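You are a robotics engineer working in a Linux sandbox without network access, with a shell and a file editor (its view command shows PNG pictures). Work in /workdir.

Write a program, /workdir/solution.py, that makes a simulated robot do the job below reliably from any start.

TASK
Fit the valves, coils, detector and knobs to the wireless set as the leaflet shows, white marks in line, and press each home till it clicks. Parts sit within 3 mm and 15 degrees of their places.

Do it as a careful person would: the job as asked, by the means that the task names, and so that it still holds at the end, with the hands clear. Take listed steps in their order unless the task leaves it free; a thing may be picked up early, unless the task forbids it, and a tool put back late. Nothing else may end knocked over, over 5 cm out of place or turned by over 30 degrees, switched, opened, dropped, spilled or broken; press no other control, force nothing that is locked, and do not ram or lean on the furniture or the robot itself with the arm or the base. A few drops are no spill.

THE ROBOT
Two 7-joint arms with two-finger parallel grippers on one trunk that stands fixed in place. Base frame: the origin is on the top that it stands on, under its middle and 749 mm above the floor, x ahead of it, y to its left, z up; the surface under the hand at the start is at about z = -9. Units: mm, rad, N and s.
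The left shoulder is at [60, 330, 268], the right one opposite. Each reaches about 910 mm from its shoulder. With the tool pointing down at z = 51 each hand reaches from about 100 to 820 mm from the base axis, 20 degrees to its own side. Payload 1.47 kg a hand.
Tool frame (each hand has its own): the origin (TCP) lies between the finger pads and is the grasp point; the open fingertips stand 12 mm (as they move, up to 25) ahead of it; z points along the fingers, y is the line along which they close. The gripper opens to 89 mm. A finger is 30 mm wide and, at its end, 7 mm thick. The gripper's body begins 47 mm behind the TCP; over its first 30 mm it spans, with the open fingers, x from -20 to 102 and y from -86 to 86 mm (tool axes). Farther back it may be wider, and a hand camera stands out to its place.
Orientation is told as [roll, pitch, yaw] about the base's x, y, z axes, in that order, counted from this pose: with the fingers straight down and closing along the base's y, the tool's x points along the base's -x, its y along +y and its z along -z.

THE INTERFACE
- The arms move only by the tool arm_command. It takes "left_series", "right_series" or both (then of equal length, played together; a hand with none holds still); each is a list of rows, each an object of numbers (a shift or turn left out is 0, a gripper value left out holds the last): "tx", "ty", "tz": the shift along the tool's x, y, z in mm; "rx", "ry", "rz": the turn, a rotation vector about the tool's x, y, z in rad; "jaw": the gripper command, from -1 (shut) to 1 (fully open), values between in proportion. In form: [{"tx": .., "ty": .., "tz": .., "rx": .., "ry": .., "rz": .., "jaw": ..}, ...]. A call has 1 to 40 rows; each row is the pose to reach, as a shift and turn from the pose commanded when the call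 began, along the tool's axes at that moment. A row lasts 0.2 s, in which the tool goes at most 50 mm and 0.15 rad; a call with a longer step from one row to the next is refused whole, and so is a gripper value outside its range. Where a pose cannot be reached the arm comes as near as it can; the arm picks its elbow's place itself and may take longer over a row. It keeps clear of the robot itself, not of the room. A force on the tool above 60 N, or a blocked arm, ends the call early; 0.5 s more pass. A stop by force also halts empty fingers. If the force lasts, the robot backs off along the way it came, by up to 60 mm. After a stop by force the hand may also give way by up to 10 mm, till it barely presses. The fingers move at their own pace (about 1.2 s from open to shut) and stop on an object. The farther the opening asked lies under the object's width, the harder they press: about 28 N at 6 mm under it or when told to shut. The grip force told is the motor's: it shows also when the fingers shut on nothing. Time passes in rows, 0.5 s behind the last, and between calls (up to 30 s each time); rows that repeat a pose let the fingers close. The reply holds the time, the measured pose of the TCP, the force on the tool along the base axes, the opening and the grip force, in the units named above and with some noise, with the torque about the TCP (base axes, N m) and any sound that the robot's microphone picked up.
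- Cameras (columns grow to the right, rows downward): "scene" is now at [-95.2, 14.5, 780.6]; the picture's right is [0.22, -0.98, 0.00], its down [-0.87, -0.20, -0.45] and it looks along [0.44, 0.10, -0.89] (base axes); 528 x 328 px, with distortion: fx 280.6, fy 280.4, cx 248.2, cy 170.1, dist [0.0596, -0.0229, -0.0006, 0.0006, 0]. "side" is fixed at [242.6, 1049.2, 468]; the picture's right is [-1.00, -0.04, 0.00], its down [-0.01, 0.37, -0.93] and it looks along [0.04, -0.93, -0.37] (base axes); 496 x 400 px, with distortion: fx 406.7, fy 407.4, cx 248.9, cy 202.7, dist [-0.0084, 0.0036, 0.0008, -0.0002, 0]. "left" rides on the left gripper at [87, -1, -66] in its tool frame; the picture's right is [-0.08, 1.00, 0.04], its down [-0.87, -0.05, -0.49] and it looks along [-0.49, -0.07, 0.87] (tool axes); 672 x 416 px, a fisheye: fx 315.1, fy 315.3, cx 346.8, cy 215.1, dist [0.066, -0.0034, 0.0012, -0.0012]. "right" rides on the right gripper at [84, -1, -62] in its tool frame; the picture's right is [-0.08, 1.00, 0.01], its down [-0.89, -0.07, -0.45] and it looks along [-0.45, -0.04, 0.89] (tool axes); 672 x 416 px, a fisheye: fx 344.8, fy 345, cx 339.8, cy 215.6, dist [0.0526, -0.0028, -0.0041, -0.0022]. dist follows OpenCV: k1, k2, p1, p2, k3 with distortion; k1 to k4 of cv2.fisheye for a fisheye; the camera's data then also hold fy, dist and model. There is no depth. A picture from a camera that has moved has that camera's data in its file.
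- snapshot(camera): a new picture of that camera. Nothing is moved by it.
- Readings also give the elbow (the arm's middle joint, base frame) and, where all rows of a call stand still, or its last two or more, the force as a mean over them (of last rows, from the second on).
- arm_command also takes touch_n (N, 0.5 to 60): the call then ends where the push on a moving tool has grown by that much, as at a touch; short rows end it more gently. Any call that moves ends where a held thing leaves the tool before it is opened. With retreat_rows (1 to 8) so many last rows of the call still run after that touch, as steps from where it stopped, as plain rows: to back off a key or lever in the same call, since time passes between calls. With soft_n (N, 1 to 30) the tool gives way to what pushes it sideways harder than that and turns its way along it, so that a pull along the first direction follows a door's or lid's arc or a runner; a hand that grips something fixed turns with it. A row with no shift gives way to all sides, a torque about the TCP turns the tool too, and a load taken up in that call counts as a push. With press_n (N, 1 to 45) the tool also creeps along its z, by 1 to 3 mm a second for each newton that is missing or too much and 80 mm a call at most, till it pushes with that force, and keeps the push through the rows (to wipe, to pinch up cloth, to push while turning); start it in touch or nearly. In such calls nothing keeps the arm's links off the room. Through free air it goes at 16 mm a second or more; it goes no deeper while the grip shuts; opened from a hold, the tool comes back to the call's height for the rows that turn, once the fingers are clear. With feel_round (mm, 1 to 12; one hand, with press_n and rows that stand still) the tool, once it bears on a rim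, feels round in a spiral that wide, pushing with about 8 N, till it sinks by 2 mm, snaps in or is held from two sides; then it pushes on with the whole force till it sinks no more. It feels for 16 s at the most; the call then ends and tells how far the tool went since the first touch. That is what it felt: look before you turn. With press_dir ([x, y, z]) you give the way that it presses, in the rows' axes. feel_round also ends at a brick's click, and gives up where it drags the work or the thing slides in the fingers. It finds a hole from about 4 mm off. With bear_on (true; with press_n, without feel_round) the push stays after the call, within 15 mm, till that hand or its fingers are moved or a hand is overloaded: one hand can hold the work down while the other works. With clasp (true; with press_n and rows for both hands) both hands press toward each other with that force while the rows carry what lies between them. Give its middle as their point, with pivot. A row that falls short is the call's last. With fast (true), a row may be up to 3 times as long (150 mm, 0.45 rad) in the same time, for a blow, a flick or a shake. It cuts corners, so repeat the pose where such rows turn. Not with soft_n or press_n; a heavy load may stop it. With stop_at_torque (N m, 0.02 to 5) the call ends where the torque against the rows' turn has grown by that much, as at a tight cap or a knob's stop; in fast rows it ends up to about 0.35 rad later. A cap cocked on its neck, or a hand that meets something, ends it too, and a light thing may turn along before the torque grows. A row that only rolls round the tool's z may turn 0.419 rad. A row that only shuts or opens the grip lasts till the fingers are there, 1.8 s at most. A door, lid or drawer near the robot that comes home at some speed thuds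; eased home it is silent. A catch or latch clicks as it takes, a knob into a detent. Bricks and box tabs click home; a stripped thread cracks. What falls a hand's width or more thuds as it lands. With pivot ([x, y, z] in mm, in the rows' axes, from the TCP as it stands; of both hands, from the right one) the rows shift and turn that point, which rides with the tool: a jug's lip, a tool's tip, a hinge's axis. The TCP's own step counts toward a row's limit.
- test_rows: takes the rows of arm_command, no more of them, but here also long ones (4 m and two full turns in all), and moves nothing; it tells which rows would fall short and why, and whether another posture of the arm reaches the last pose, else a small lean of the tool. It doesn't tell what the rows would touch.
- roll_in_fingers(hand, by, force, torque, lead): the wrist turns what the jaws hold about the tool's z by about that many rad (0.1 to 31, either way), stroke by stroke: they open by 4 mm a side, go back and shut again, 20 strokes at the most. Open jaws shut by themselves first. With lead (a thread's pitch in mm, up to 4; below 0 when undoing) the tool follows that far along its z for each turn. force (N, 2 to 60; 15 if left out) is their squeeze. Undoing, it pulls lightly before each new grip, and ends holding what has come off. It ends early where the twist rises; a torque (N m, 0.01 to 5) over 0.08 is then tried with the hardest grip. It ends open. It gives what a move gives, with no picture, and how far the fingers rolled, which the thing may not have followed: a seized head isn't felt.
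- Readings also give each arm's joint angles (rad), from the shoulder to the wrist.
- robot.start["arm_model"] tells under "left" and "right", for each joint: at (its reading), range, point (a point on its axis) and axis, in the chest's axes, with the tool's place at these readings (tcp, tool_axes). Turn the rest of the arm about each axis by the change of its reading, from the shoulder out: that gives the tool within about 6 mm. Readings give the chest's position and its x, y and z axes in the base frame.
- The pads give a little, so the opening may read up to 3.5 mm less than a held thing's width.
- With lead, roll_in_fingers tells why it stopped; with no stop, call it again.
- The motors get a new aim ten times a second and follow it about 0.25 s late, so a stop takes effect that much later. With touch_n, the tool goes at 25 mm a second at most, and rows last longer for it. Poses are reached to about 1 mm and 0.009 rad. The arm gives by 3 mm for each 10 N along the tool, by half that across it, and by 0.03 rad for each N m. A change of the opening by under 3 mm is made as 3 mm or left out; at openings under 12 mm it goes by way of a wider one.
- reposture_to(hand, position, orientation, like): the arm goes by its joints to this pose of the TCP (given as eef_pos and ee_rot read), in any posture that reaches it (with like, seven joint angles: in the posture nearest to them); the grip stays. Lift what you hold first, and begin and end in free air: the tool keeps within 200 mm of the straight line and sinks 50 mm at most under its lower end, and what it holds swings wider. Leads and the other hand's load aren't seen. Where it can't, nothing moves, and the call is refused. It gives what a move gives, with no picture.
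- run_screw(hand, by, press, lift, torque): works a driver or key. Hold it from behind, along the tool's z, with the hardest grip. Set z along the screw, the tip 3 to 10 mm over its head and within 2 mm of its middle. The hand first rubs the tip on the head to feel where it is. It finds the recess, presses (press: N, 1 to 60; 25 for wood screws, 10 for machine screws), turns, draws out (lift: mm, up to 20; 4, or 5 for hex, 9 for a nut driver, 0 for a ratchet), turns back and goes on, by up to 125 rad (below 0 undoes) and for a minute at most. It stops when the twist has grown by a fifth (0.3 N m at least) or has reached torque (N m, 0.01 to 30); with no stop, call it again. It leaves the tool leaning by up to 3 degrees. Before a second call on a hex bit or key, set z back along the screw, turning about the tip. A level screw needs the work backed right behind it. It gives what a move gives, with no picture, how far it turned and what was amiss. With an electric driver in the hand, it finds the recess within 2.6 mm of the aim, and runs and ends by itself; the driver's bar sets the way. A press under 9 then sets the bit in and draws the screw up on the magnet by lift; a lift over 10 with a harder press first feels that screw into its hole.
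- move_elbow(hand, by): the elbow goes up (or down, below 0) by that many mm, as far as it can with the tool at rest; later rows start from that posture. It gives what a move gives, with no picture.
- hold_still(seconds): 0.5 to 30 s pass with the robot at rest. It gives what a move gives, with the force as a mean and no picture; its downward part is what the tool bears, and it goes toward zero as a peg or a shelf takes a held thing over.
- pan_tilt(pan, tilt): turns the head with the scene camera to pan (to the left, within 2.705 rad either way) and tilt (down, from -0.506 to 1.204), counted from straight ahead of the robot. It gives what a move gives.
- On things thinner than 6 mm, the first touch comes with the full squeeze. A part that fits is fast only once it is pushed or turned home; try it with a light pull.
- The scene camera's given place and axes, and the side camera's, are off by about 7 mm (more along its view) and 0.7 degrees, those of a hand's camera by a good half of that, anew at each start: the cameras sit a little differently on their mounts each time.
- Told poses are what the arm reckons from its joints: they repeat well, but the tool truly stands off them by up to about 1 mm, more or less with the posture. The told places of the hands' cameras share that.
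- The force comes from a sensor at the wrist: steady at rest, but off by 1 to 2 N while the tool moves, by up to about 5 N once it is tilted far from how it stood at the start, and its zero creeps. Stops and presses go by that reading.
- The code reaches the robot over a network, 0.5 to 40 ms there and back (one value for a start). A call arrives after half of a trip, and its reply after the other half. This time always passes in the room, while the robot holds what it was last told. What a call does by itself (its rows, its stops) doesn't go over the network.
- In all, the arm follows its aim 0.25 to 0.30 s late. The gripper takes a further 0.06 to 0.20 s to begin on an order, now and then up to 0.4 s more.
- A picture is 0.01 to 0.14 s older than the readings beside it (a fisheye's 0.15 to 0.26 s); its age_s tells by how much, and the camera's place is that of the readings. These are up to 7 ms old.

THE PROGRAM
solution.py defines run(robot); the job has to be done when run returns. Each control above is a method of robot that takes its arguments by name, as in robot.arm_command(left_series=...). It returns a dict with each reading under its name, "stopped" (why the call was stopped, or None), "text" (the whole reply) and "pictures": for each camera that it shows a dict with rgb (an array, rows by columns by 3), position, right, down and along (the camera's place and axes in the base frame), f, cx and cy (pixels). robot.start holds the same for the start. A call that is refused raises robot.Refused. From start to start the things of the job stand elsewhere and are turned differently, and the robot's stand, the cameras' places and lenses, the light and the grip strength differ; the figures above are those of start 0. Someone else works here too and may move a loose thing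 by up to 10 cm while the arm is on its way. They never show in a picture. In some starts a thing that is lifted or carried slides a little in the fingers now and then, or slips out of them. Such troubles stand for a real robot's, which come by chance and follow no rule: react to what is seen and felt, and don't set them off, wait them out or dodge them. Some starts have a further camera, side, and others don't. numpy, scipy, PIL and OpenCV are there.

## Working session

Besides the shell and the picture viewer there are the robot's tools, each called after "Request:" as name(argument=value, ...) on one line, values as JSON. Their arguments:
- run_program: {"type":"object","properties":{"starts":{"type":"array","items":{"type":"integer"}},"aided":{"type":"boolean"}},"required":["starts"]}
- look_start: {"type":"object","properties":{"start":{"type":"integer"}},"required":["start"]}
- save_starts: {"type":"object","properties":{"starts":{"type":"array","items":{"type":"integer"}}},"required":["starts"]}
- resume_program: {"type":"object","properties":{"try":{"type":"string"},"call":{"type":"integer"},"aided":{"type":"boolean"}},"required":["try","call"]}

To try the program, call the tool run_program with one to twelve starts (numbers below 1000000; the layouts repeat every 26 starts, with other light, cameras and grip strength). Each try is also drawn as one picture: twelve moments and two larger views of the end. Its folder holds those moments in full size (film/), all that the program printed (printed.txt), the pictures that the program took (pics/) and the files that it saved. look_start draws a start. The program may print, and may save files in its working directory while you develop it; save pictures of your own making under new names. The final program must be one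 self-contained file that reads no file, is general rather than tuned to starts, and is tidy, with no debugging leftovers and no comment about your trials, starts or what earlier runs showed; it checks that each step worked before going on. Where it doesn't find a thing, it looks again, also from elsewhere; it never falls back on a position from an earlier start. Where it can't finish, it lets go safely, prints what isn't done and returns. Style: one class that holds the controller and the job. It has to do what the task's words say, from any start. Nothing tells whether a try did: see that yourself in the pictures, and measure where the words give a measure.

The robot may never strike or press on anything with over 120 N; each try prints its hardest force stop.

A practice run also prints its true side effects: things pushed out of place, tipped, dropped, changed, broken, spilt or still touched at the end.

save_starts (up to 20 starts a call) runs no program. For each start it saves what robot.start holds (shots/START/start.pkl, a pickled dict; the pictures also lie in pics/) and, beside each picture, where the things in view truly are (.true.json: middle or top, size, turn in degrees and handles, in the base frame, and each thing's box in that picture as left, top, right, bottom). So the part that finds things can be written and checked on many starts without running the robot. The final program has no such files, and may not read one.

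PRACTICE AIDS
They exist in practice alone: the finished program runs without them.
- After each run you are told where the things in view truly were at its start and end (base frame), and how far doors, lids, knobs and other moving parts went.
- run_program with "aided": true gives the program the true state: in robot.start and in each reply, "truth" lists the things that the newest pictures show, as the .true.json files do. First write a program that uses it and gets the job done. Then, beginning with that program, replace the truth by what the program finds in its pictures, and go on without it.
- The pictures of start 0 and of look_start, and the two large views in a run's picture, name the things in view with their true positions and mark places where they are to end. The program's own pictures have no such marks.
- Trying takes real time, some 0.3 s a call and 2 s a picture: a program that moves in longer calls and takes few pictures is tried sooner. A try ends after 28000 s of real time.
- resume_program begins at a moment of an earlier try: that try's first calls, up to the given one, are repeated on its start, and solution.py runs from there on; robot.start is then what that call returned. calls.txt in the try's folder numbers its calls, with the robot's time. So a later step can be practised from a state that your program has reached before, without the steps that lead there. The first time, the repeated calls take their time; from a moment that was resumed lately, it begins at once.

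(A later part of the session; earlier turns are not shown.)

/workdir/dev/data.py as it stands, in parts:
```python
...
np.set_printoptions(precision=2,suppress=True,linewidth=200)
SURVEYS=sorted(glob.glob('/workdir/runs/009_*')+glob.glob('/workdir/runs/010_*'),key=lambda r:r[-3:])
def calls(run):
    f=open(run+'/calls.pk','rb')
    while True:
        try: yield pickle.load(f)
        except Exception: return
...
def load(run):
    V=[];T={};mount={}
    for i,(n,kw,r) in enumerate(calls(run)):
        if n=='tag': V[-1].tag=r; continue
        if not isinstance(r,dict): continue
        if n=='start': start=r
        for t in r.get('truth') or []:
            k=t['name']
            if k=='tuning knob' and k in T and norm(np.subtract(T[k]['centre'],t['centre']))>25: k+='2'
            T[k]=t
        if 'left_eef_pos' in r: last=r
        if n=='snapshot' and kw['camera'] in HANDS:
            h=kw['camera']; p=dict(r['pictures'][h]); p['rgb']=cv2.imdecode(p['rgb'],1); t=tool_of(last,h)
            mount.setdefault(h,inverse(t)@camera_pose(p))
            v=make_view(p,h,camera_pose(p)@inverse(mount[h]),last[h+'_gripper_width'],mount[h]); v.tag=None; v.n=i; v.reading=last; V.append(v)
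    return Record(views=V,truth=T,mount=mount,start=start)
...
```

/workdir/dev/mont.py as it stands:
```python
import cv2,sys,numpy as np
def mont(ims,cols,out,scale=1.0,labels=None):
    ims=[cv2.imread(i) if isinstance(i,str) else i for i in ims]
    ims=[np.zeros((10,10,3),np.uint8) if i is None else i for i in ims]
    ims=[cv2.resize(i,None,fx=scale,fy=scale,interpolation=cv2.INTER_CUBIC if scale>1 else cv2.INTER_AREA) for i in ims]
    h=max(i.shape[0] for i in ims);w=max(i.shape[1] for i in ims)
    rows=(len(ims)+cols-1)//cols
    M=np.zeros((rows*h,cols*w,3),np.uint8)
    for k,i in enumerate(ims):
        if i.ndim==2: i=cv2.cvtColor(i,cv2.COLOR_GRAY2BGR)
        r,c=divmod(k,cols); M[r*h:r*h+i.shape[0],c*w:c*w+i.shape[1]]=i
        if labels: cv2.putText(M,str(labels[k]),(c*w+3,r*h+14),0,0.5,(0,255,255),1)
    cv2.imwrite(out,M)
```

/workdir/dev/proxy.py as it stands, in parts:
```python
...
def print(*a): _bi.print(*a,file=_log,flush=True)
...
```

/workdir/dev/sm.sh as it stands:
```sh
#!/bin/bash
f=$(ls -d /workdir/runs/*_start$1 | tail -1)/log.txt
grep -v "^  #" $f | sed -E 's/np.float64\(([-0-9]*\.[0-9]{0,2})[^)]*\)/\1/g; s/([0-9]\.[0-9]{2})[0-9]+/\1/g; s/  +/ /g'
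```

Request:
run_program(starts=[182,183,185,186,188,190,192,193,195,199,200,201], aided=true)

```text
start 182: the program ran to its end; ended at 1125 s after 740 calls; force stops 0; side effects: none; picture: runs/017_start182/film.png
truly, at the start (base frame, mm): wireless set middle [314.0, 73.0, 33.0], turned -101.0 degrees; green valve middle [151.0, 78.0, 8.0], turned 58.0 degrees; red valve middle [86.0, -189.0, 8.0], turned 82.0 degrees; blue valve middle [147.0, -61.0, 8.0], turned -45.0 degrees; yellow valve middle [448.0, -47.0, 8.0], turned -55.0 degrees; orange coil middle [398.0, 390.0, 0.0], turned -49.0 degrees; purple coil middle [223.0, 427.0, 0.0], turned -3.0 degrees; crystal detector middle [611.0, 448.0, 0.0], turned 75.0 degrees; tuning knob middle [603.0, 256.0, 3.0], turned -5.0 degrees; small knob middle [149.0, 255.0, 3.0], turned 75.0 degrees; tuning knob middle [509.0, 388.0, 3.0], turned 139.0 degrees; leaflet middle [607.0, 16.0, 114.0], turned -102.0 degrees; coil block middle [387.0, 308.0, 1.0], turned -105.0 degrees; valve block middle [277.0, -207.0, -3.0], turned -104.0 degrees
truly, at the end (base frame, mm): wireless set middle [314.0, 73.0, 33.0], turned -101.0 degrees; green valve middle [345.0, -3.0, 101.0], turned -100.0 degrees; red valve middle [368.0, 120.0, 101.0], turned -101.0 degrees; blue valve middle [334.0, -65.0, 101.0], turned -101.0 degrees; yellow valve middle [357.0, 58.0, 101.0], turned -100.0 degrees; orange coil middle [381.0, 189.0, 102.0], turned -100.0 degrees; purple coil middle [301.0, 204.0, 96.0], turned -100.0 degrees; crystal detector middle [289.0, 135.0, 83.0], turned -101.0 degrees; tuning knob middle [252.0, -50.0, 72.0], turned -101.0 degrees; small knob middle [263.0, 8.0, 72.0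], turned 62.0 degrees; tuning knob middle [273.0, 66.0, 72.0], turned -101.0 degrees
real 1173 cpu 151

start 183: the program ran to its end; ended at 521 s after 362 calls; force stops 0; side effects: wireless coil orange is still touched; picture: runs/017_start183/film.png
truly, at the start (base frame, mm): wireless set middle [314.0, 96.0, 39.0], turned -80.0 degrees; green valve middle [554.0, -211.0, 13.0], turned 117.0 degrees; red valve middle [398.0, -317.0, 13.0], turned 145.0 degrees; blue valve middle [268.0, -245.0, 18.0], turned 160.0 degrees; yellow valve middle [210.0, -148.0, 13.0], turned -131.0 degrees; orange coil middle [399.0, 381.0, 5.0], turned -43.0 degrees; purple coil middle [476.0, 445.0, 5.0], turned -162.0 degrees; crystal detector middle [254.0, 486.0, 5.0], turned 84.0 degrees; tuning knob middle [58.0, 202.0, 8.0], turned -75.0 degrees; small knob middle [90.0, 475.0, 8.0], turned 89.0 degrees; tuning knob middle [323.0, 491.0, 8.0], turned -157.0 degrees; leaflet middle [574.0, 144.0, 127.0], turned -85.0 degrees; coil block middle [266.0, 355.0, 6.0], turned -77.0 degrees; valve block middle [358.0, -190.0, 2.0], turned -81.0 degrees
truly, at the end (base frame, mm): wireless set middle [315.0, 96.0, 39.0], turned -80.0 degrees; green valve middle [554.0, -211.0, 13.0], turned 117.0 degrees; red valve middle [398.0, -317.0, 13.0], turned 145.0 degrees; blue valve middle [268.0, -245.0, 18.0], turned 160.0 degrees; yellow valve middle [210.0, -148.0, 13.0], turned -131.0 degrees; orange coil middle [399.0, 381.0, 181.0], turned -43.0 degrees; purple coil middle [255.0, 215.0, 102.0], turned -79.0 degrees; crystal detector middle [268.0, 146.0, 89.0], turned -80.0 degrees; tuning knob middle [279.0, 75.0, 78.0], turned -81.0 degrees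; small knob middle [290.0, 17.0, 78.0], turned 9.0 degrees; tuning knob middle [300.0, -41.0, 78.0], turned -80.0 degrees; coil block middle [266.0, 355.0, 6.0], turned -77.0 degrees; leaflet middle [574.0, 144.0, 127.0], turned -85.0 degrees
PRESS tuning knob False 27 -4.7
TROUBLE orange coil there is no place to bring it to
TROUBLE orange coil there is no place to bring it to
TROUBLE orange coil there is no place to bring it to
TROUBLE orange coil there is no place to bring it to
TROUBLE orange coil there is no place to bring it to
TROUBLE orange coil there is no place to bring it to
TROUBLE orange coil there is no place to bring it to
TROUBLE orange coil there is no place to bring it to
TROUBLE orange coil there is no place to bring it to
TROUBLE orange coil there is no place to bring it to
TROUBLE orange coil there is no place to bring it to
TROUBLE orange coil there is no place to bring it to
TROUBLE orange coil there is no place to bring it to
TROUBLE orange coil there is no place to bring it to
Traceback (most recent call last):
  File "solution.py", line 1796, in fit_part
    self.next_step(part)
    ~~~~~~~~~~~~~~^^^^^^
  File "solution.py", line 1784, in next_step
    self.deliver(part)
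    ~~~~~~~~~~~~^^^^^^
  File "solution.py", line 1671, in deliver
    raise RuntimeError("there is no place to bring it to")
RuntimeError: there is no place to bring it to

During handling of the above exception, another exception occurred:

Traceback (most recent call last):
  File "solution.py", line 1888, in run
    try: j.run()
         ~~~~~^^
  File "solution.py", line 1822, in run
    self.fit_part(part)
    ~~~~~~~~~~~~~^^^^^^
  File "solution.py", line 1806, in fit_part
    assert self.troubles < 14, "stuck"  # DEV
           ^^^^^^^^^^^^^^^^^^
AssertionError: stuck

real 644 cpu 78

start 185: the program ran to its end; ended at 478 s after 304 calls; force stops 0; side effects: wireless detector is still touched; picture: runs/017_start185/film.png
truly, at the start (base frame, mm): wireless set middle [296.0, -15.0, 39.0], turned -80.0 degrees; green valve middle [545.0, -218.0, 16.0], turned -84.0 degrees; red valve middle [231.0, -336.0, 16.0], turned 145.0 degrees; blue valve middle [432.0, -442.0, 16.0], turned -126.0 degrees; yellow valve middle [498.0, -287.0, 16.0], turned 94.0 degrees; orange coil middle [421.0, 207.0, 8.0], turned 161.0 degrees; purple coil middle [422.0, 415.0, 8.0], turned -87.0 degrees; crystal detector middle [426.0, 59.0, 8.0], turned 78.0 degrees; tuning knob middle [62.0, 84.0, 11.0], turned 99.0 degrees; small knob middle [341.0, 334.0, 11.0], turned -127.0 degrees; tuning knob middle [226.0, 351.0, 11.0], turned 177.0 degrees; coil block middle [294.0, 235.0, 38.0], turned 98.0 degrees; leaflet middle [617.0, 54.0, 127.0], turned -77.0 degrees; valve block middle [359.0, -309.0, 6.0], turned -76.0 degrees
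truly, at the end (base frame, mm): wireless set middle [296.0, -15.0, 39.0], turned -80.0 degrees; green valve middle [545.0, -218.0, 16.0], turned -84.0 degrees; red valve middle [231.0, -336.0, 16.0], turned 145.0 degrees; blue valve middle [432.0, -442.0, 16.0], turned -126.0 degrees; yellow valve middle [498.0, -287.0, 16.0], turned 94.0 degrees; orange coil middle [421.0, 207.0, 8.0], turned 161.0 degrees; purple coil middle [422.0, 415.0, 8.0], turned -87.0 degrees; crystal detector middle [426.0, 58.0, 184.0], turned 77.0 degrees; tuning knob middle [263.0, -34.0, 76.0], turned -83.0 degrees; small knob middle [272.0, -88.0, 76.0], turned 159.0 degrees; tuning knob middle [281.0, -143.0, 76.0], turned -83.0 degrees; leaflet middle [617.0, 54.0, 127.0], turned -77.0 degrees; coil block middle [294.0, 235.0, 38.0], turned 98.0 degrees; valve block middle [359.0, -309.0, 6.0], turned -76.0 degrees
PRESS small knob False 24 -4.5
TROUBLE crystal detector there is no place to bring it to
TROUBLE crystal detector there is no place to bring it to
TROUBLE crystal detector there is no place to bring it to
TROUBLE crystal detector there is no place to bring it to
TROUBLE crystal detector there is no place to bring it to
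TROUBLE crystal detector there is no place to bring it to
TROUBLE crystal detector there is no place to bring it to
TROUBLE crystal detector there is no place to bring it to
TROUBLE crystal detector there is no place to bring it to
TROUBLE crystal detector there is no place to bring it to
TROUBLE crystal detector there is no place to bring it to
TROUBLE crystal detector there is no place to bring it to
TROUBLE crystal detector there is no place to bring it to
TROUBLE crystal detector there is no place to bring it to
Traceback (most recent call last):
  File "solution.py", line 1796, in fit_part
    self.next_step(part)
    ~~~~~~~~~~~~~~^^^^^^
  File "solution.py", line 1784, in next_step
    self.deliver(part)
    ~~~~~~~~~~~~^^^^^^
  File "solution.py", line 1671, in deliver
    raise RuntimeError("there is no place to bring it to")
RuntimeError: there is no place to bring it to

During handling of the above exception, another exception occurred:

Traceback (most recent call last):
  File "solution.py", line 1888, in run
    try: j.run()
         ~~~~~^^
  File "solution.py", line 1822, in run
    self.fit_part(part)
    ~~~~~~~~~~~~~^^^^^^
  File "solution.py", line 1806, in fit_part
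    assert self.troubles < 14, "stuck"  # DEV
           ^^^^^^^^^^^^^^^^^^
AssertionError: stuck

real 597 cpu 71

start 186: the program ran to its end; ended at 1197 s after 790 calls; force stops 0; side effects: none; picture: runs/017_start186/film.png
truly, at the start (base frame, mm): 
truly, at the end (base frame, mm): wireless set middle [297.0, 206.0, 41.0], turned -80.0 degrees; green valve middle [352.0, 148.0, 107.0], turned -80.0 degrees; red valve middle [330.0, 269.0, 107.0], turned -80.0 degrees; blue valve middle [363.0, 87.0, 107.0], turned -81.0 degrees; yellow valve middle [341.0, 208.0, 109.0], turned -80.0 degrees; orange coil middle [318.0, 336.0, 108.0], turned -80.0 degrees; purple coil middle [240.0, 322.0, 102.0], turned -80.0 degrees; crystal detector middle [252.0, 255.0, 90.0], turned -79.0 degrees; tuning knob middle [263.0, 186.0, 79.0], turned -79.0 degrees; small knob middle [273.0, 129.0, 79.0], turned 86.0 degrees; tuning knob middle [284.0, 73.0, 79.0], turned -79.0 degrees
PRESS small knob False 33 -5.6
real 1276 cpu 165

start 188: the program ran to its end; ended at 3170 s after 1967 calls; force stops 0; side effects: none; picture: runs/017_start188/film.png
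truly, at the start (base frame, mm): wireless set middle [231.0, -103.0, 34.0], turned 94.0 degrees; green valve middle [444.0, -15.0, 8.0], turned 81.0 degrees; red valve middle [467.0, -271.0, 8.0], turned -63.0 degrees; blue valve middle [480.0, -372.0, 8.0], turned 155.0 degrees; yellow valve middle [447.0, -155.0, 8.0], turned 131.0 degrees; orange coil middle [256.0, 367.0, -1.0], turned -148.0 degrees; purple coil middle [130.0, 236.0, 0.0], turned -65.0 degrees; crystal detector middle [229.0, 168.0, 0.0], turned -150.0 degrees; tuning knob middle [553.0, 312.0, 3.0], turned 122.0 degrees; small knob middle [192.0, 134.0, 3.0], turned 157.0 degrees; tuning knob middle [375.0, 281.0, 3.0], turned 51.0 degrees; coil block middle [346.0, 161.0, 1.0], turned -91.0 degrees; leaflet middle [644.0, 6.0, 116.0], turned -95.0 degrees; valve block middle [357.0, -388.0, -3.0], turned -86.0 degrees
truly, at the end (base frame, mm): wireless set middle [231.0, -103.0, 34.0], turned 94.0 degrees; green valve middle [181.0, -34.0, 105.0], turned 95.0 degrees; red valve middle [189.0, -165.0, 105.0], turned 94.0 degrees; blue valve middle [176.0, 31.0, 106.0], turned 94.0 degrees; yellow valve middle [185.0, -99.0, 105.0], turned 94.0 degrees; orange coil middle [193.0, -238.0, 106.0], turned -87.0 degrees; purple coil middle [159.0, 243.0, 0.0], turned -65.0 degrees; crystal detector middle [273.0, -160.0, 86.0], turned 94.0 degrees; tuning knob middle [270.0, -86.0, 75.0], turned 96.0 degrees; small knob middle [267.0, -25.0, 75.0], turned 157.0 degrees; tuning knob middle [263.0, 37.0, 75.0], turned 93.0 degrees
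PRESS small knob False 24 -5.3
drag crystal detector [ 7.13 99.75  0.  ] 21.9 [-0.3  -0.17 -0.94]
drag purple coil [213.92  51.38   0.  ] 23.6 [-0.65  0.   -0.76]
drag purple coil [214.05  50.81   0.  ] 23.6 [-0.64  0.01 -0.77]
drag purple coil [214.01  51.     0.  ] 23.6 [-0.64  0.   -0.76]
drag purple coil [213.68  52.33   0.  ] 23.3 [-0.64 -0.   -0.77]
drag purple coil [213.43  53.36   0.  ] 23.3 [-0.64  0.   -0.77]
drag purple coil [213.82  51.77   0.  ] 23.3 [-0.64  0.   -0.77]
drag purple coil [213.63  52.55   0.  ] 23.3 [-0.64  0.   -0.77]
drag purple coil [213.77  51.98   0.  ] 23.3 [-0.64  0.   -0.77]
drag purple coil [213.62  52.58   0.  ] 23.3 [-0.64  0.   -0.76]
drag purple coil [213.55  52.87   0.  ] 23.3 [-0.64 -0.   -0.77]
drag purple coil [213.87  51.58   0.  ] 23.3 [-0.64  0.   -0.77]
drag purple coil [213.68  52.35   0.  ] 23.3 [-0.64  0.   -0.77]
drag purple coil [213.82  51.77   0.  ] 23.3 [-0.64  0.   -0.77]
drag purple coil [213.71  52.25   0.  ] 23.3 [-0.64 -0.   -0.77]
drag purple coil [213.69  52.3    0.  ] 23.3 [-0.64  0.   -0.76]
drag purple coil [213.83  51.72   0.  ] 23.3 [-0.64 -0.   -0.77]
TROUBLE orange coil the left arm finds no way to its goal
TROUBLE orange coil the left arm finds no way to its goal
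drag purple coil [199.39  92.97   0.  ] 22.6 [-0.64 -0.   -0.77]
drag purple coil [199.4   92.94   0.  ] 22.6 [-0.64  0.   -0.77]
drag purple coil [199.53  92.66   0.  ] 22.6 [-0.64 -0.   -0.77]
drag purple coil [200.21  91.19   0.  ] 22.6 [-0.64  0.   -0.77]
drag purple coil [199.72  92.26   0.  ] 22.6 [-0.64  0.   -0.77]
drag purple coil [199.17  93.45   0.  ] 22.6 [-0.64 -0.   -0.77]
drag purple coil [199.33  93.1    0.  ] 22.6 [-0.64  0.   -0.77]
drag purple coil [199.42  92.92   0.  ] 22.6 [-0.65 -0.   -0.76]
drag purple coil [199.62  92.47   0.  ] 22.7 [-0.64  0.   -0.77]
drag purple coil [199.31  93.15   0.  ] 22.6 [-0.64 -0.   -0.76]
drag purple coil [199.31  93.15   0.  ] 22.6 [-0.64 -0.   -0.77]
drag purple coil [199.42  92.9    0.  ] 22.6 [-0.64  0.   -0.77]
drag purple coil [199.25  93.27   0.  ] 22.6 [-0.64 -0.   -0.77]
drag purple coil [199.57  92.58   0.  ] 22.6 [-0.64 -0.   -0.77]
drag purple coil [199.61  92.49   0.  ] 22.6 [-0.64 -0.   -0.76]
drag purple coil [199.62  92.47   0.  ] 22.6 [-0.64  0.   -0.77]
NOT FITTED purple coil
real 2965 cpu 478

start 190: the program ran to its end; ended at 2092 s after 1360 calls; force stops 0; side effects: none; picture: runs/017_start190/film.png
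truly, at the start (base frame, mm): wireless set middle [280.0, 203.0, 39.0], turned 87.0 degrees; green valve middle [269.0, -207.0, 13.0], turned -106.0 degrees; red valve middle [405.0, -35.0, 13.0], turned 10.0 degrees; blue valve middle [261.0, -116.0, 46.0], turned -108.0 degrees; yellow valve middle [87.0, -5.0, 13.0], turned -174.0 degrees; orange coil middle [187.0, 607.0, 4.0], turned 101.0 degrees; purple coil middle [137.0, 487.0, 4.0], turned 87.0 degrees; crystal detector middle [332.0, 570.0, 5.0], turned -91.0 degrees; tuning knob middle [402.0, 678.0, 8.0], turned 66.0 degrees; small knob middle [430.0, 349.0, 8.0], turned -23.0 degrees; tuning knob middle [410.0, 542.0, 8.0], turned 80.0 degrees; leaflet middle [581.0, 170.0, 131.0], turned -93.0 degrees; valve block middle [305.0, -88.0, 1.0], turned -100.0 degrees
truly, at the end (base frame, mm): wireless set middle [280.0, 203.0, 39.0], turned 87.0 degrees; green valve middle [237.0, 277.0, 110.0], turned 86.0 degrees; red valve middle [231.0, 146.0, 109.0], turned 87.0 degrees; blue valve middle [242.0, 342.0, 111.0], turned 86.0 degrees; yellow valve middle [235.0, 212.0, 109.0], turned 88.0 degrees; orange coil middle [227.0, 74.0, 110.0], turned -93.0 degrees; purple coil middle [311.0, 70.0, 104.0], turned -93.0 degrees; crystal detector middle [315.0, 142.0, 91.0], turned 87.0 degrees; tuning knob middle [259.0, 644.0, 8.0], turned -81.0 degrees; small knob middle [324.0, 277.0, 79.0], turned -21.0 degrees; tuning knob middle [327.0, 338.0, 79.0], turned 87.0 degrees
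TROUBLE tuning knob the left arm stopped (left hand): the held thing left the tool; the commanded pose is now 
drag tuning knob [-100.02  111.79    0.  ] 27.1 [ 0. -0. -1.]
drag tuning knob [-113.32   98.28    0.  ] 27.1 [-0.  0. -1.]
drag tuning knob [-22.11  20.28   0.  ] 34.6 [-0. -0. -1.]
drag tuning knob [-28.43   9.59   0.  ] 34.7 [ 0.  0. -1.]
drag tuning knob [-27.81  11.25   0.  ] 34.7 [ 0. -0. -1.]
drag tuning knob [-27.81  11.26   0.  ] 34.7 [ 0. -0. -1.]
drag tuning knob [-28.52   9.32   0.  ] 34.6 [ 0.  0. -1.]
drag tuning knob [28.56  9.18  0.  ] 34.7 [ 0.  0. -1.]
TROUBLE tuning knob its white mark is not to be seen
drag tuning knob [-27.6   11.75   0.  ] 34.7 [-0. -0. -1.]
drag tuning knob [-29.67   4.46   0.  ] 34.7 [-0. -0. -1.]
drag tuning knob [29.56  5.1   0.  ] 34.7 [ 0. -0. -1.]
drag tuning knob [27.07 12.94  0.  ] 34.6 [ 0.  0. -1.]
TROUBLE tuning knob its white mark is not to be seen
PRESS small knob False 18 -7.5
TROUBLE crystal detector it slipped out of the fingers
drag yellow valve [  -8.93 -149.73    0.  ] 27.1 [-0.3  -0.17 -0.94]
TROUBLE tuning knob it is no longer where it was
drag tuning knob [ 14.18 -26.44  -0.  ] 34.0 [ 0.  0. -1.]
TROUBLE tuning knob it is no longer where it was
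drag tuning knob [-15.39 -25.75  -0.  ] 34.0 [ 0. -0. -1.]
TROUBLE tuning knob it is no longer where it was
drag tuning knob [-15.58 -25.64  -0.  ] 34.0 [ 0. -0. -1.]
TROUBLE tuning knob it is no longer where it was
drag tuning knob [-29.8   -3.48  -0.  ] 34.0 [-0. -0. -1.]
drag tuning knob [-27.36  12.31   0.  ] 34.0 [ 0.  0. -1.]
drag tuning knob [-29.86   2.91   0.  ] 34.0 [ 0.  0. -1.]
drag tuning knob [-29.88  -2.68   0.  ] 34.0 [ 0.  0. -1.]
drag tuning knob [-25.93  15.1    0.  ] 34.0 [ 0.  0. -1.]
drag tuning knob [-29.93   2.02   0.  ] 34.0 [-0.  0. -1.]
drag tuning knob [-26.32  14.4    0.  ] 34.0 [ 0. -0. -1.]
drag tuning knob [-27.71  11.49   0.  ] 34.0 [-0.  0. -1.]
drag tuning knob [-27.19  12.67   0.  ] 34.0 [-0.  0. -1.]
NOT FITTED tuning knob
real 2113 cpu 379

start 192: the program ran to its end; ended at 1499 s after 943 calls; force stops 0; side effects: none; picture: runs/017_start192/film.png
truly, at the start (base frame, mm): wireless set middle [518.0, -201.0, 37.0], turned -134.0 degrees; green valve middle [879.0, 95.0, 11.0], turned 96.0 degrees; red valve middle [771.0, -185.0, 11.0], turned 109.0 degrees; blue valve middle [915.0, -236.0, 11.0], turned -148.0 degrees; yellow valve middle [697.0, 77.0, 11.0], turned -166.0 degrees; orange coil middle [546.0, 104.0, 3.0], turned 85.0 degrees; purple coil middle [235.0, -161.0, 3.0], turned 35.0 degrees; crystal detector middle [213.0, -52.0, 3.0], turned 170.0 degrees; tuning knob middle [132.0, -227.0, 6.0], turned 58.0 degrees; small knob middle [165.0, 163.0, 6.0], turned 7.0 degrees; tuning knob middle [154.0, 73.0, 6.0], turned -21.0 degrees; leaflet middle [668.0, 259.0, 128.0], turned -2.0 degrees; coil block middle [309.0, 4.0, 4.0], turned -4.0 degrees
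truly, at the end (base frame, mm): wireless set middle [518.0, -201.0, 37.0], turned -134.0 degrees; green valve middle [501.0, -284.0, 108.0], turned -134.0 degrees; red valve middle [592.0, -190.0, 108.0], turned -134.0 degrees; blue valve middle [456.0, -331.0, 108.0], turned -135.0 degrees; yellow valve middle [546.0, -238.0, 108.0], turned -135.0 degrees; orange coil middle [643.0, -138.0, 109.0], turned 46.0 degrees; purple coil middle [582.0, -80.0, 102.0], turned 46.0 degrees; crystal detector middle [532.0, -132.0, 89.0], turned 46.0 degrees; tuning knob middle [394.0, -271.0, 78.0], turned 166.0 degrees; small knob middle [436.0, -227.0, 78.0], turned -34.0 degrees; tuning knob middle [479.0, -183.0, 78.0], turned -135.0 degrees
TROUBLE tuning knob the fingers missed it
drag green valve [-219.58   13.65    0.  ] 29.8 [ 0.46 -0.12 -0.88]
drag blue valve [-146.96  -30.02    0.  ] 33.4 [ 0.56  0.32 -0.77]
TROUBLE blue valve it slipped out of the fingers
TROUBLE blue valve it slipped out of the fingers
real 1510 cpu 223

start 193: the program ran to its end; ended at 1246 s after 878 calls; force stops 0; side effects: none; picture: runs/017_start193/film.png
truly, at the start (base frame, mm): wireless set middle [528.0, 36.0, 37.0], turned -107.0 degrees; green valve middle [371.0, -181.0, 14.0], turned 45.0 degrees; red valve middle [236.0, 106.0, 14.0], turned 63.0 degrees; blue valve middle [129.0, -139.0, 14.0], turned -4.0 degrees; yellow valve middle [241.0, -186.0, 14.0], turned 135.0 degrees; orange coil middle [555.0, -246.0, 7.0], turned 179.0 degrees; purple coil middle [673.0, -74.0, 7.0], turned -93.0 degrees; crystal detector middle [900.0, -369.0, 7.0], turned -44.0 degrees; tuning knob middle [749.0, -338.0, 10.0], turned -23.0 degrees; small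 knob middle [814.0, 69.0, 10.0], turned 99.0 degrees; tuning knob middle [764.0, -443.0, 10.0], turned 43.0 degrees; leaflet middle [407.0, -412.0, 134.0], turned 173.0 degrees; valve block middle [213.0, -45.0, 4.0], turned 123.0 degrees
truly, at the end (base frame, mm): wireless set middle [528.0, 36.0, 37.0], turned -107.0 degrees; green valve middle [549.0, -37.0, 100.0], turned -107.0 degrees; red valve middle [583.0, 74.0, 101.0], turned -106.0 degrees; blue valve middle [532.0, -93.0, 100.0], turned -107.0 degrees; yellow valve middle [566.0, 18.0, 101.0], turned -107.0 degrees; orange coil middle [601.0, 137.0, 101.0], turned 74.0 degrees; purple coil middle [529.0, 158.0, 96.0], turned -107.0 degrees; crystal detector middle [511.0, 96.0, 84.0], turned 73.0 degrees; tuning knob middle [458.0, -71.0, 74.0], turned -107.0 degrees; small knob middle [474.0, -19.0, 74.0], turned -171.0 degrees; tuning knob middle [490.0, 34.0, 74.0], turned -106.0 degrees
drag crystal detector [-30.71 146.82   0.  ] 23.6 [ 0.64 -0.   -0.77]
TROUBLE purple coil the fingers missed it
TROUBLE purple coil the set did not show where it had stood
TROUBLE purple coil the set did not show where it had stood
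real 1313 cpu 167

start 195: the program ran to its end; ended at 1581 s after 1047 calls; force stops 0; side effects: none; picture: runs/017_start195/film.png
truly, at the start (base frame, mm): wireless set middle [321.0, -77.0, 38.0], turned -105.0 degrees; green valve middle [463.0, -78.0, 12.0], turned 160.0 degrees; red valve middle [47.0, -152.0, 12.0], turned -17.0 degrees; blue valve middle [164.0, -425.0, 12.0], turned -159.0 degrees; yellow valve middle [387.0, -360.0, 12.0], turned 114.0 degrees; orange coil middle [586.0, 193.0, 4.0], turned -173.0 degrees; purple coil middle [313.0, 445.0, 4.0], turned 165.0 degrees; crystal detector middle [139.0, 201.0, 4.0], turned 176.0 degrees; tuning knob middle [510.0, 166.0, 7.0], turned 31.0 degrees; small knob middle [249.0, 221.0, 7.0], turned -7.0 degrees; tuning knob middle [446.0, 289.0, 7.0], turned 177.0 degrees; leaflet middle [597.0, -122.0, 122.0], turned -102.0 degrees; coil block middle [387.0, 195.0, 5.0], turned -107.0 degrees
truly, at the end (base frame, mm): wireless set middle [321.0, -77.0, 38.0], turned -105.0 degrees; green valve middle [347.0, -157.0, 109.0], turned -105.0 degrees; red valve middle [380.0, -32.0, 107.0], turned -105.0 degrees; blue valve middle [330.0, -219.0, 107.0], turned -103.0 degrees; yellow valve middle [363.0, -94.0, 107.0], turned -105.0 degrees; orange coil middle [398.0, 37.0, 108.0], turned -104.0 degrees; purple coil middle [318.0, 59.0, 102.0], turned 75.0 degrees; crystal detector middle [300.0, -11.0, 89.0], turned 75.0 degrees; tuning knob middle [248.0, -197.0, 78.0], turned -99.0 degrees; small knob middle [264.0, -139.0, 78.0], turned -16.0 degrees; tuning knob middle [337.0, -19.0, 77.0], turned -132.0 degrees
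TROUBLE tuning knob it slipped out of the fingers
TROUBLE tuning knob the left arm stopped (left hand): the held thing left the tool; the commanded pose is now 
LOST tuning knob LookupError('it is nowhere to be seen')
drag crystal detector [87.21 48.93  0.  ] 20.9 [-0.34  0.33 -0.88]
drag green valve [ 70.51 208.4    0.  ] 29.0 [-0. -0. -1.]
LOST tuning knob LookupError('it is nowhere to be seen')
NOT FITTED tuning knob
real 1628 cpu 242

start 199: the program ran to its end; ended at 1894 s after 1154 calls; force stops 0; side effects: none; picture: runs/017_start199/film.png
truly, at the start (base frame, mm): wireless set middle [332.0, -179.0, 40.0], turned -51.0 degrees; green valve middle [611.0, -297.0, 14.0], turned 126.0 degrees; red valve middle [412.0, -562.0, 14.0], turned 19.0 degrees; blue valve middle [296.0, -433.0, 14.0], turned -139.0 degrees; yellow valve middle [562.0, -518.0, 14.0], turned 153.0 degrees; orange coil middle [122.0, -40.0, 5.0], turned -117.0 degrees; purple coil middle [45.0, 107.0, 5.0], turned -76.0 degrees; crystal detector middle [94.0, -189.0, 6.0], turned -82.0 degrees; tuning knob middle [134.0, 213.0, 9.0], turned -25.0 degrees; small knob middle [429.0, -97.0, 9.0], turned 58.0 degrees; tuning knob middle [249.0, 215.0, 9.0], turned -43.0 degrees; leaflet middle [568.0, 26.0, 138.0], turned -48.0 degrees; valve block middle [502.0, -388.0, 2.0], turned -52.0 degrees; coil block middle [188.0, 60.0, 7.0], turned -46.0 degrees
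truly, at the end (base frame, mm): wireless set middle [332.0, -179.0, 40.0], turned -51.0 degrees; green valve middle [413.0, -206.0, 112.0], turned -51.0 degrees; red valve middle [331.0, -104.0, 112.0], turned -50.0 degrees; blue valve middle [454.0, -258.0, 111.0], turned -51.0 degrees; yellow valve middle [372.0, -155.0, 111.0], turned -52.0 degrees; orange coil middle [286.0, -47.0, 112.0], turned 129.0 degrees; purple coil middle [219.0, -99.0, 106.0], turned -51.0 degrees; crystal detector middle [265.0, -157.0, 92.0], turned -51.0 degrees; tuning knob middle [387.0, -312.0, 81.0], turned -52.0 degrees; small knob middle [348.0, -264.0, 81.0], turned 4.0 degrees; tuning knob middle [310.0, -216.0, 81.0], turned -52.0 degrees
drag crystal detector [-14.83  26.08   0.  ] 34.7 [-0.12 -0.46 -0.88]
TROUBLE purple coil it slipped out of the fingers
TROUBLE purple coil the left arm finds no way to its goal
TROUBLE purple coil the left arm finds no way to its goal
TROUBLE purple coil the left arm finds no way to its goal
TROUBLE purple coil the left arm finds no way to its goal
TROUBLE purple coil the left arm finds no way to its goal
TROUBLE purple coil it slipped out of the fingers
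TROUBLE purple coil it is no longer where it was
TROUBLE purple coil it slipped out of the fingers
drag orange coil [-26.03 -14.92   0.  ] 36.0 [-0.42 -0.7  -0.57]
drag orange coil [-26.46 -53.85   0.  ] 35.7 [-0.3  -0.17 -0.94]
TROUBLE green valve it slipped out of the fingers
real 1859 cpu 273

start 200: the program ran to its end; ended at 1080 s after 724 calls; force stops 0; side effects: none; picture: runs/017_start200/film.png
truly, at the start (base frame, mm): wireless set middle [307.0, 5.0, 40.0], turned 79.0 degrees; green valve middle [314.0, -368.0, 20.0], turned -87.0 degrees; red valve middle [140.0, -186.0, 15.0], turned 90.0 degrees; blue valve middle [474.0, -177.0, 15.0], turned -107.0 degrees; yellow valve middle [493.0, -292.0, 14.0], turned 42.0 degrees; orange coil middle [430.0, 414.0, 6.0], turned -176.0 degrees; purple coil middle [497.0, -17.0, 7.0], turned 47.0 degrees; crystal detector middle [231.0, 282.0, 7.0], turned -78.0 degrees; tuning knob middle [572.0, 346.0, 10.0], turned -110.0 degrees; small knob middle [535.0, 231.0, 10.0], turned -29.0 degrees; tuning knob middle [303.0, 500.0, 10.0], turned 23.0 degrees; coil block middle [418.0, 260.0, 8.0], turned -84.0 degrees; valve block middle [333.0, -276.0, 4.0], turned -104.0 degrees; leaflet middle [674.0, -43.0, 125.0], turned -91.0 degrees
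truly, at the end (base frame, mm): wireless set middle [307.0, 5.0, 40.0], turned 79.0 degrees; green valve middle [277.0, 81.0, 108.0], turned 78.0 degrees; red valve middle [253.0, -43.0, 108.0], turned 78.0 degrees; blue valve middle [289.0, 143.0, 108.0], turned 79.0 degrees; yellow valve middle [264.0, 20.0, 108.0], turned 80.0 degrees; orange coil middle [239.0, -111.0, 109.0], turned 79.0 degrees; purple coil middle [319.0, -126.0, 103.0], turned -101.0 degrees; crystal detector middle [332.0, -58.0, 90.0], turned 79.0 degrees; tuning knob middle [348.0, 12.0, 79.0], turned 80.0 degrees; small knob middle [359.0, 70.0, 79.0], turned -40.0 degrees; tuning knob middle [370.0, 127.0, 79.0], turned 82.0 degrees
TROUBLE red valve the right arm finds no way to its goal
real 1199 cpu 165

start 201: the program ran to its end; ended at 2152 s after 1299 calls; force stops 0; side effects: none; picture: runs/017_start201/film.png
truly, at the start (base frame, mm): wireless set middle [223.0, -38.0, 35.0], turned -104.0 degrees; green valve middle [454.0, -65.0, 12.0], turned -17.0 degrees; red valve middle [425.0, -263.0, 17.0], turned 29.0 degrees; blue valve middle [171.0, -401.0, 12.0], turned 92.0 degrees; yellow valve middle [560.0, -211.0, 12.0], turned -46.0 degrees; orange coil middle [423.0, 203.0, 5.0], turned -16.0 degrees; purple coil middle [422.0, 49.0, 5.0], turned -111.0 degrees; crystal detector middle [83.0, 221.0, 5.0], turned -5.0 degrees; tuning knob middle [410.0, 335.0, 8.0], turned -176.0 degrees; small knob middle [148.0, 304.0, 8.0], turned 72.0 degrees; tuning knob middle [304.0, 348.0, 8.0], turned 72.0 degrees; coil block middle [309.0, 235.0, 6.0], turned -53.0 degrees; leaflet middle [597.0, 59.0, 130.0], turned -81.0 degrees; valve block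 middle [348.0, -316.0, 2.0], turned -76.0 degrees
truly, at the end (base frame, mm): 
TROUBLE tuning knob the left arm stopped (left hand): the held thing left the tool; the commanded pose is now 
drag tuning knob [-4.68 29.63  0.  ] 34.0 [-0.34  0.   -0.94]
drag tuning knob [-12.51  27.27   0.  ] 34.0 [-0.17 -0.3  -0.94]
drag tuning knob [ 2.44 29.9   0.  ] 34.0 [-0.34  0.   -0.94]
drag tuning knob [14.3  26.37  0.  ] 34.0 [-0.17 -0.3  -0.94]
drag tuning knob [ 8.64 28.73  0.  ] 34.0 [-0.17 -0.3  -0.94]
drag tuning knob [ 7.86 28.95  0.  ] 34.0 [-0.17 -0.3  -0.94]
drag tuning knob [ 8.7  28.71  0.  ] 34.0 [-0.17 -0.3  -0.94]
drag tuning knob [ 7.88 28.95  0.  ] 34.0 [-0.17 -0.3  -0.94]
drag tuning knob [ 7.56 29.03  0.  ] 34.0 [-0.17 -0.3  -0.94]
drag tuning knob [ 7.49 29.05  0.  ] 34.0 [-0.17 -0.3  -0.94]
drag tuning knob [ 8.17 28.87  0.  ] 34.0 [-0.17 -0.3  -0.94]
drag tuning knob [ 7.43 29.06  0.  ] 34.0 [-0.17 -0.3  -0.94]
drag tuning knob [ 7.73 28.99  0.  ] 34.0 [-0.17 -0.3  -0.94]
drag tuning knob [ 7.45 29.06  0.  ] 34.0 [-0.17 -0.3  -0.94]
TROUBLE small knob the left arm finds no way to its goal
TROUBLE small knob the left arm finds no way to its goal
TROUBLE small knob the left arm finds no way to its goal
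TROUBLE small knob the left arm finds no way to its goal
TROUBLE small knob the left arm finds no way to its goal
TROUBLE small knob the left arm finds no way to its goal
drag crystal detector [  6.85 -59.61  -0.  ] 34.7 [-0.32  0.63 -0.71]
drag crystal detector [168.52 141.42   0.  ] 23.3 [-0.34  0.34 -0.88]
drag tuning knob [14.02 26.52  0.  ] 34.0 [-0.17 -0.3  -0.94]
TROUBLE tuning knob it is no longer where it was
drag tuning knob [21.07 21.35  0.  ] 34.0 [-0.17 -0.3  -0.94]
drag tuning knob [ 6.75 29.23  0.  ] 34.0 [-0.17 -0.3  -0.94]
TROUBLE tuning knob it is no longer where it was
drag tuning knob [-12.36  27.33   0.  ] 34.0 [-0.17 -0.3  -0.94]
TROUBLE tuning knob its white mark is not to be seen
drag tuning knob [-7.26 29.11  0.  ] 34.0 [-0.17 -0.3  -0.94]
TROUBLE tuning knob it is no longer where it was
drag tuning knob [-9.08 28.59  0.  ] 34.0 [-0.17 -0.3  -0.94]
drag tuning knob [ 2.66 29.88  0.  ] 34.0 [-0.17 -0.3  -0.94]
drag tuning knob [25.63 15.59  0.  ] 34.0 [-0.17 -0.3  -0.94]
drag tuning knob [-11.84  27.57   0.  ] 34.0 [-0.17 -0.3  -0.94]
TROUBLE tuning knob it is no longer where it was
drag tuning knob [16.72 24.91  0.  ] 34.0 [-0.17 -0.3  -0.94]
drag tuning knob [11.13 27.86  0.  ] 34.0 [-0.17 -0.3  -0.94]
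NOT FITTED tuning knob
real 2101 cpu 359
```

```bash
cd /workdir/dev; ./sm.sh 190 | cut -c1-200 | sed -n 1,50p; echo; grep -c -E "slipped out|left the tool" ../runs/01[1-7]_*/log.txt | grep -v ":0"; grep -h -E "^TROUBLE.*(slipped out|left the tool)" ../runs/01[1-6]_*/log.txt | cut -c1-50
```

```text
spot tuning knob [(0.68, 0, 1.0), (0.45, 0, 1.0), (0.27, 3, -0.44)]
located OFF [-0.16 -0.41 -0.22] yaw -0.9 tilt 0
mark 0.0 0.81
PLAN tuning knob left True 0.2 (0, 0.1) [401.96 677.54 -4.96] [320.75 215.54 66.45]
confirm 0.82 (0.27, 0.02)
 both 0.82 (0.13, 0.00) low -0.00 [0. 0. 1.] OFF [ 0.11 -0.48 -0.22] yaw -0.4 tilt 0
in hand 0.87 1.12
 mark in hand 8.0 0.51
grip [-0.09 0.31 -0.09] [ 0. 0. -0.] OFF [ 0.22 -1. 54.65] yaw -0.4 tilt 0
GOAL tuning knob True 0.2 [320.75 215.54 66.45]
TROUBLE tuning knob the left arm stopped (left hand): the held thing left the tool; the commanded pose is now 
spot tuning knob [(0.3, 2, 1.0), (0.26, 2, 1.0), (0.15, 8, -0.34)]
spot crystal detector [(0.57, 0, -0.0), (0.43, 0, -0.0), (0.06, 93, 1.0)]
spot tuning knob [(0.11, 18, 0.85), (0.07, 17, -0.34), (0.06, 4, 1.0)]
spot tuning knob [(0.36, 2, 1.0), (0.32, 2, 1.0), (0.13, 13, -0.34)]
spot crystal detector [(0.67, 0, -0.0), (0.5, 0, -0.0), (0.27, 29, 1.0)]
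spot tuning knob [(0.09, 5, 1.0), (0.08, 10, 1.0), (0.05, 12, -0.34)]
spot tuning knob [(0.38, 2, 1.0), (0.33, 2, 1.0), (0.25, 6, -0.34)]
spot crystal detector [(0.62, 0, -0.0), (0.46, 0, -0.0), (0.07, 24, 1.0)]
spot tuning knob [(0.14, 17, -0.34), (0.12, 19, 0.93), (0.07, 0, 1.0)]
spot tuning knob [(0.31, 3, 1.0), (0.27, 2, 1.0), (0.13, 7, -0.34)]
spot crystal detector [(0.57, 0, -0.0), (0.44, 0, -0.0), (0.05, 95, 1.0)]
spot tuning knob [(0.1, 15, 0.87), (0.07, 10, -0.34), (0.07, 0, 1.0)]
spot tuning knob [(0.38, 3, 1.0), (0.34, 3, 1.0), (0.13, 17, -0.34)]
spot crystal detector [(0.31, 1, -0.0), (0.02, 76, -0.0), (-0.05, 101, 1.0)]
spot tuning knob [(0.21, 2, -0.34), (0.17, 18, 1.0), (0.16, 2, -0.34)]
located OFF [35.34 23.61 5.66] yaw 18.1 tilt 0
drag tuning knob [-100.02 111.79 0. ] 27.1 [ 0. -0. -1.]
spot crystal detector [(0.46, 0, 0.0), (0.37, 0, -0.0), (0.16, 26, 1.0)]
spot tuning knob [(0.0, 0, -0.34), (-0.07, 131, -0.34), (-0.09, 139, 1.0)]
spot crystal detector [(0.66, 0, -0.0), (0.46, 0, 0.0), (0.11, 26, 1.0)]
spot tuning knob [(0.03, 137, -0.6), (0.0, 0, -0.34), (-0.02, 140, 1.0)]
spot tuning knob [(0.36, 2, 1.0), (0.33, 2, 1.0), (0.14, 17, -0.34)]
spot crystal detector [(0.38, 3, 0.0), (0.12, 10, 0.0), (0.06, 28, 1.0)]
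spot tuning knob [(0.21, 6, -0.34), (0.16, 15, 1.0), (0.1, 2, -0.34)]
located OFF [27.75 37.11 5.66] yaw 24.3 tilt 0
drag tuning knob [-113.32 98.28 0. ] 27.1 [-0. 0. -1.]
spot crystal detector [(0.34, 1, 0.0), (-0.07, 233, 1.0), (-0.08, 158, 1.0)]
spot tuning knob [(0.44, 14, -0.75), (0.3, 26, 1.0), (0.04, 7, -0.34)]
located OFF [-71.91 -13.94 3.26] yaw 150.4 tilt 0
drag tuning knob [-22.11 20.28 0. ] 34.6 [-0. -0. -1.]
spot crystal detector [(0.27, 3, -0.0), (0.03, 36, 1.0), (-0.04, 87, 0.0)]
spot tuning knob [(0.41, 15, -0.69), (0.35, 27, 1.0), (0.15, 11, -0.64)]
located OFF [-83.16 -3.09 7.42] yaw 140.5 tilt 0
drag tuning knob [-28.43 9.59 0. ] 34.7 [ 0. 0. -1.]
spot tuning knob [(0.35, 32, -0.55), (0.29, 34, 1.0), (0.03, 4, -0.69)]
located OFF [-80.46 -2.39 8.8 ] yaw 81.6 tilt 0
drag tuning knob [-27.81 11.25 0. ] 34.7 [ 0. -0. -1.]
spot tuning knob [(0.41, 26, -0.59), (0.33, 29, 1.0), (0.02, 3, -0.55)]
located OFF [-84.09 -1.92 8.38] yaw 82.8 tilt 0

../runs/015_start144/log.txt:2
../runs/015_start147/log.txt:5
../runs/016_start171/log.txt:2
../runs/017_start190/log.txt:4
../runs/017_start192/log.txt:3
../runs/017_start195/log.txt:4
../runs/017_start199/log.txt:8
../runs/017_start201/log.txt:2
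TROUBLE crystal detector it slipped out of the fin
TROUBLE purple coil it slipped out of the fingers
TROUBLE orange coil it slipped out of the fingers
TROUBLE red valve it slipped out of the fingers
TROUBLE small knob the left arm stopped (left hand
```

```bash
cd /workdir/dev; cat > tslip.py <<'EOF'
from data import *
import re
# for every slip: the call, and the truth of the part before and after
for run in sorted(sum([glob.glob('/workdir/runs/'+a) for a in sys.argv[1:]],[])):
    L=open(run+'/log.txt').read().splitlines(); ev=[]; lifts=0
    for i,l in enumerate(L):
        if 'take/set_jaw' in l and re.search(r' g(\d\d|[4-9])',l): lifts+=1; t0=float(re.search(r' t([\d.]+)',l)[1])
        if l.startswith('TROUBLE') and ('slipped out' in l or 'left the tool' in l):
            k=max(m for m in range(i) if L[m].startswith('  #') and re.search(r' g(\d\d|[4-9])',L[m]))
            k2=min(m for m in range(k+1,i+1) if L[m].startswith('  #') and ' g' in L[m]) if any(L[m].startswith('  #') and ' g' in L[m] for m in range(k+1,i)) else k
            ev.append((int(L[k2].split()[0][1:]),' '.join(l.split()[1:3]),lifts,t0,L[k][:100],re.sub(r'stops so far.*?N|\(the readings.*','',L[k2])[:170]))
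    if not ev: continue
    C=[(i,r.get('truth')) for i,(nm,kw,r) in enumerate(calls(run)) if nm=='snapshot']
    for n,name,lifts,t0,a,b in ev:
        after=[(i,[(t['centre'],t['tilt']) for t in T if t['name']==name]) for i,T in C if i>n and T][:2]
        print(run[14:],name,'lift',lifts,'at',t0); print(a); print(b); print('     ',after)
EOF
OMP_NUM_THREADS=1 python3 tslip.py '015_*' '017_*'
```

```text
015_start144 crystal detector lift 4 at 323.7
  #226 fit_part/deliver/look l t333.2 p[347.2, 11.3, 181.6] F[0.3, 0.8, -0.5] w40.3 g20.4 {'seconds'
  #228 insert/move/follow l t335.5 p[351.1, 8.9, 144.4] F[0.3, 0.8, -0.6] w31.1 g0.0 {'touch_n': 7} stopped in row 4 (left hand): the held thing left the tool; the comman
      [(230, [([333.0, 12.0, 90.0], 0)]), (235, [([333.0, 12.0, 90.0], 0)])]
015_start147 purple coil lift 4 at 495.7
  #331 swing/glide/follow r t539.9 p[356.6, 268.5, 240.2] F[-0.4, -0.4, -0.5] w48.9 g22.8  
  #332 travel/move/follow r t542.1 p[358.0, 268.7, 80.1] F[-0.4, -0.4, 0.0] w39.6 g0.1  stopped in row 7 (right hand): the held thing left the tool; the commanded pose is
      [(334, [([352.0, 254.0, 5.0], 91)]), (342, [([352.0, 254.0, 5.0], 91)])]
015_start147 orange coil lift 6 at 677.1
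  #421 fit_part/deliver/look l t688.4 p[349.0, 271.7, 79.8] F[-0.1, 0.4, -1.2] w56.8 g14.8 {'seconds
  #421 fit_part/deliver/look l t688.4 p[349.0, 271.7, 79.8] F[-0.1, 0.4, -1.2] w56.8 g14.8 {'seconds': 0.5} 
      [(422, [([349.0, 260.0, 59.0], 88)]), (429, [([344.0, 254.0, 5.0], 91)])]
015_start147 red valve lift 8 at 758.4
  #472 fit_part/take/set_jaw r t758.4 p[417.6, -593.7, 26.3] F[-0.4, -0.5, 0.4] w36.8 g21.6  
  #473 rise/move/follow r t759.9 p[417.4, -593.7, 81.2] F[-0.3, -0.9, 0.4] w29.5 g0.0  stopped in row 5 (right hand): the held thing left the tool; the commanded pose is 
      [(475, [([414.0, -564.0, 14.0], 87)]), (481, [([414.0, -564.0, 14.0], 87)])]
017_start190 tuning knob lift 1 at 168.8
  #101 next_step/take/look l t171.4 p[402.2, 677.0, 84.9] F[-0.3, 0.0, -0.3] w29.6 g26.4 {'seconds':
  #103 travel/<genexpr>/swing l t173.0 p[440.2, 575.9, 113.7] F[3.3, -4.2, 2.4] w18.9 g0.1  stopped (left hand): the held thing left the tool; the commanded pose is now t
      [(219, [([430.0, 575.0, 8.0], 180), ([408.0, 540.0, 8.0], 0)]), (222, [([430.0, 575.0, 8.0], 180), ([408.0, 540.0, 8.0], 0)])]
017_start190 crystal detector lift 5 at 979.7
  #631 next_step/take/look l t982.3 p[515.4, 507.1, 77.1] F[-1.1, 0.0, -0.2] w42.0 g21.9 {'seconds':
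  #633 rise/move/follow l t983.9 p[515.1, 507.4, 221.3] F[-1.2, 0.2, 0.2] w33.2 g0.1  heard: thud | stopped in row 5 (left hand): the held thing left the tool; the comman
      [(637, [([353.0, 548.0, 5.0], 90)]), (642, [([353.0, 548.0, 5.0], 90)])]
017_start192 blue valve lift 16 at 1242.2
  #786 next_step/take/set_jaw r t1242.2 p[708.0, -290.3, 71.1] F[0.0, 0.0, -0.4] w37.6 g27.3  
  #787 rise/move/follow r t1243.7 p[708.2, -290.5, 125.4] F[-0.2, 0.2, -1.0] w37.3 g0.8  
      [(789, [([768.0, -273.0, 12.0], 87)]), (794, [([768.0, -273.0, 12.0], 87)])]
017_start192 blue valve lift 18 at 1348.6
  #844 next_step/take/look r t1351.2 p[683.9, -291.7, 126.0] F[0.2, 0.0, -1.4] w37.6 g22.3 {'seconds
  #846 rise/move/follow r t1352.9 p[684.1, -291.9, 206.8] F[-0.1, -0.1, -0.8] w28.4 g0.0  heard: thud | stopped in row 3 (right hand): the held thing left the tool; the c
      [(850, [([690.0, -294.0, 12.0], 87)]), (855, [([690.0, -294.0, 12.0], 87)])]
017_start195 tuning knob lift 1 at 159.3
  #97 next_step/take/set_jaw l t159.3 p[444.1, 289.7, 28.7] F[0.2, 0.0, 0.9] w29.0 g26.1  
  #98 rise/move/follow l t160.8 p[443.9, 289.8, 83.2] F[0.5, -0.1, 0.2] w18.9 g0.0  stopped in row 5 (left hand): the held thing left the tool; the commanded pose is now 
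      [(100, [([510.0, 166.0, 7.0], 0), ([442.0, 289.0, 7.0], 0)]), (106, [([510.0, 166.0, 7.0], 0), ([442.0, 289.0, 7.0], 0)])]
017_start195 tuning knob lift 2 at 183.2
  #121 rise/move/follow l t188.8 p[440.5, 289.9, 135.4] F[0.5, -0.5, 0.3] w29.0 g25.8  
  #122 travel/<genexpr>/swing l t192.0 p[323.6, -40.9, 163.6] F[0.2, -1.2, 0.6] w18.9 g0.0  stopped (left hand): the held thing left the tool; the commanded pose is now t
      [(127, [([510.0, 166.0, 7.0], 0), ([340.0, -23.0, 84.0], 23)]), (130, [([510.0, 166.0, 7.0], 0), ([340.0, -23.0, 84.0], 23)])]
017_start199 purple coil lift 6 at 622.1
  #387 next_step/take/set_jaw r t622.1 p[31.4, 104.6, 26.3] F[-0.4, 0.1, 1.9] w48.8 g22.7  
  #388 rise/move/follow r t623.6 p[31.6, 104.3, 81.6] F[-0.1, 0.0, 1.2] w39.6 g0.1  stopped in row 5 (right hand): the held thing left the tool; the commanded pose is now
      [(390, [([37.0, 123.0, 5.0], 91)]), (401, [([37.0, 123.0, 5.0], 91)])]
017_start199 purple coil lift 8 at 827.5
  #495 next_step/take/look l t830.2 p[347.8, 287.5, 77.4] F[-0.5, 0.1, -0.6] w48.8 g24.7 {'seconds':
  #497 rise/move/follow l t832.5 p[348.2, 287.3, 340.3] F[-0.2, 0.0, 0.2] w39.2 g0.1  heard: thud | stopped in row 8 (left hand): the held thing left the tool; the comman
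      [(501, [([353.0, 280.0, 5.0], 91)]), (506, [([353.0, 280.0, 5.0], 91)])]
017_start199 purple coil lift 9 at 1035.2
  #622 rise/move/follow l t1037.2 p[358.1, 305.8, 34.4] F[-0.5, 0.2, -0.1] w48.8 g24.4 {'touch_n': 7
  #623 rise/move/follow l t1038.8 p[358.4, 305.4, 89.9] F[-0.7, 0.3, 0.3] w39.2 g0.1  stopped in row 5 (left hand): the held thing left the tool; the commanded pose is no
      [(625, [([379.0, 298.0, 5.0], 91)]), (631, [([379.0, 298.0, 5.0], 91)])]
017_start199 green valve lift 17 at 1632.5
  #982 next_step/take/set_jaw r t1632.5 p[632.6, -287.1, 29.3] F[0.2, 0.6, 1.2] w36.8 g27.3  
  #983 rise/move/follow r t1634.0 p[632.5, -287.4, 80.8] F[-0.3, 0.2, 0.8] w29.2 g0.0  stopped in row 5 (right hand): the held thing left the tool; the commanded pose is 
      [(985, [([606.0, -299.0, 14.0], 87)]), (991, [([606.0, -299.0, 14.0], 87)])]
017_start201 tuning knob lift 2 at 218.4
  #137 next_step/take/look l t221.0 p[308.0, 344.0, 85.6] F[0.3, 0.7, 0.2] w25.6 g23.1 {'seconds': 0
  #139 rise/move/follow l t222.7 p[307.6, 343.9, 126.2] F[0.3, 0.8, -0.2] w24.5 g0.7   cpu 0.7
      [(145, [([185.0, -42.0, 71.0], 0), ([267.0, 370.0, 8.0], 180)]), (148, [([185.0, -42.0, 71.0], 0), ([267.0, 370.0, 8.0], 180)])]
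```

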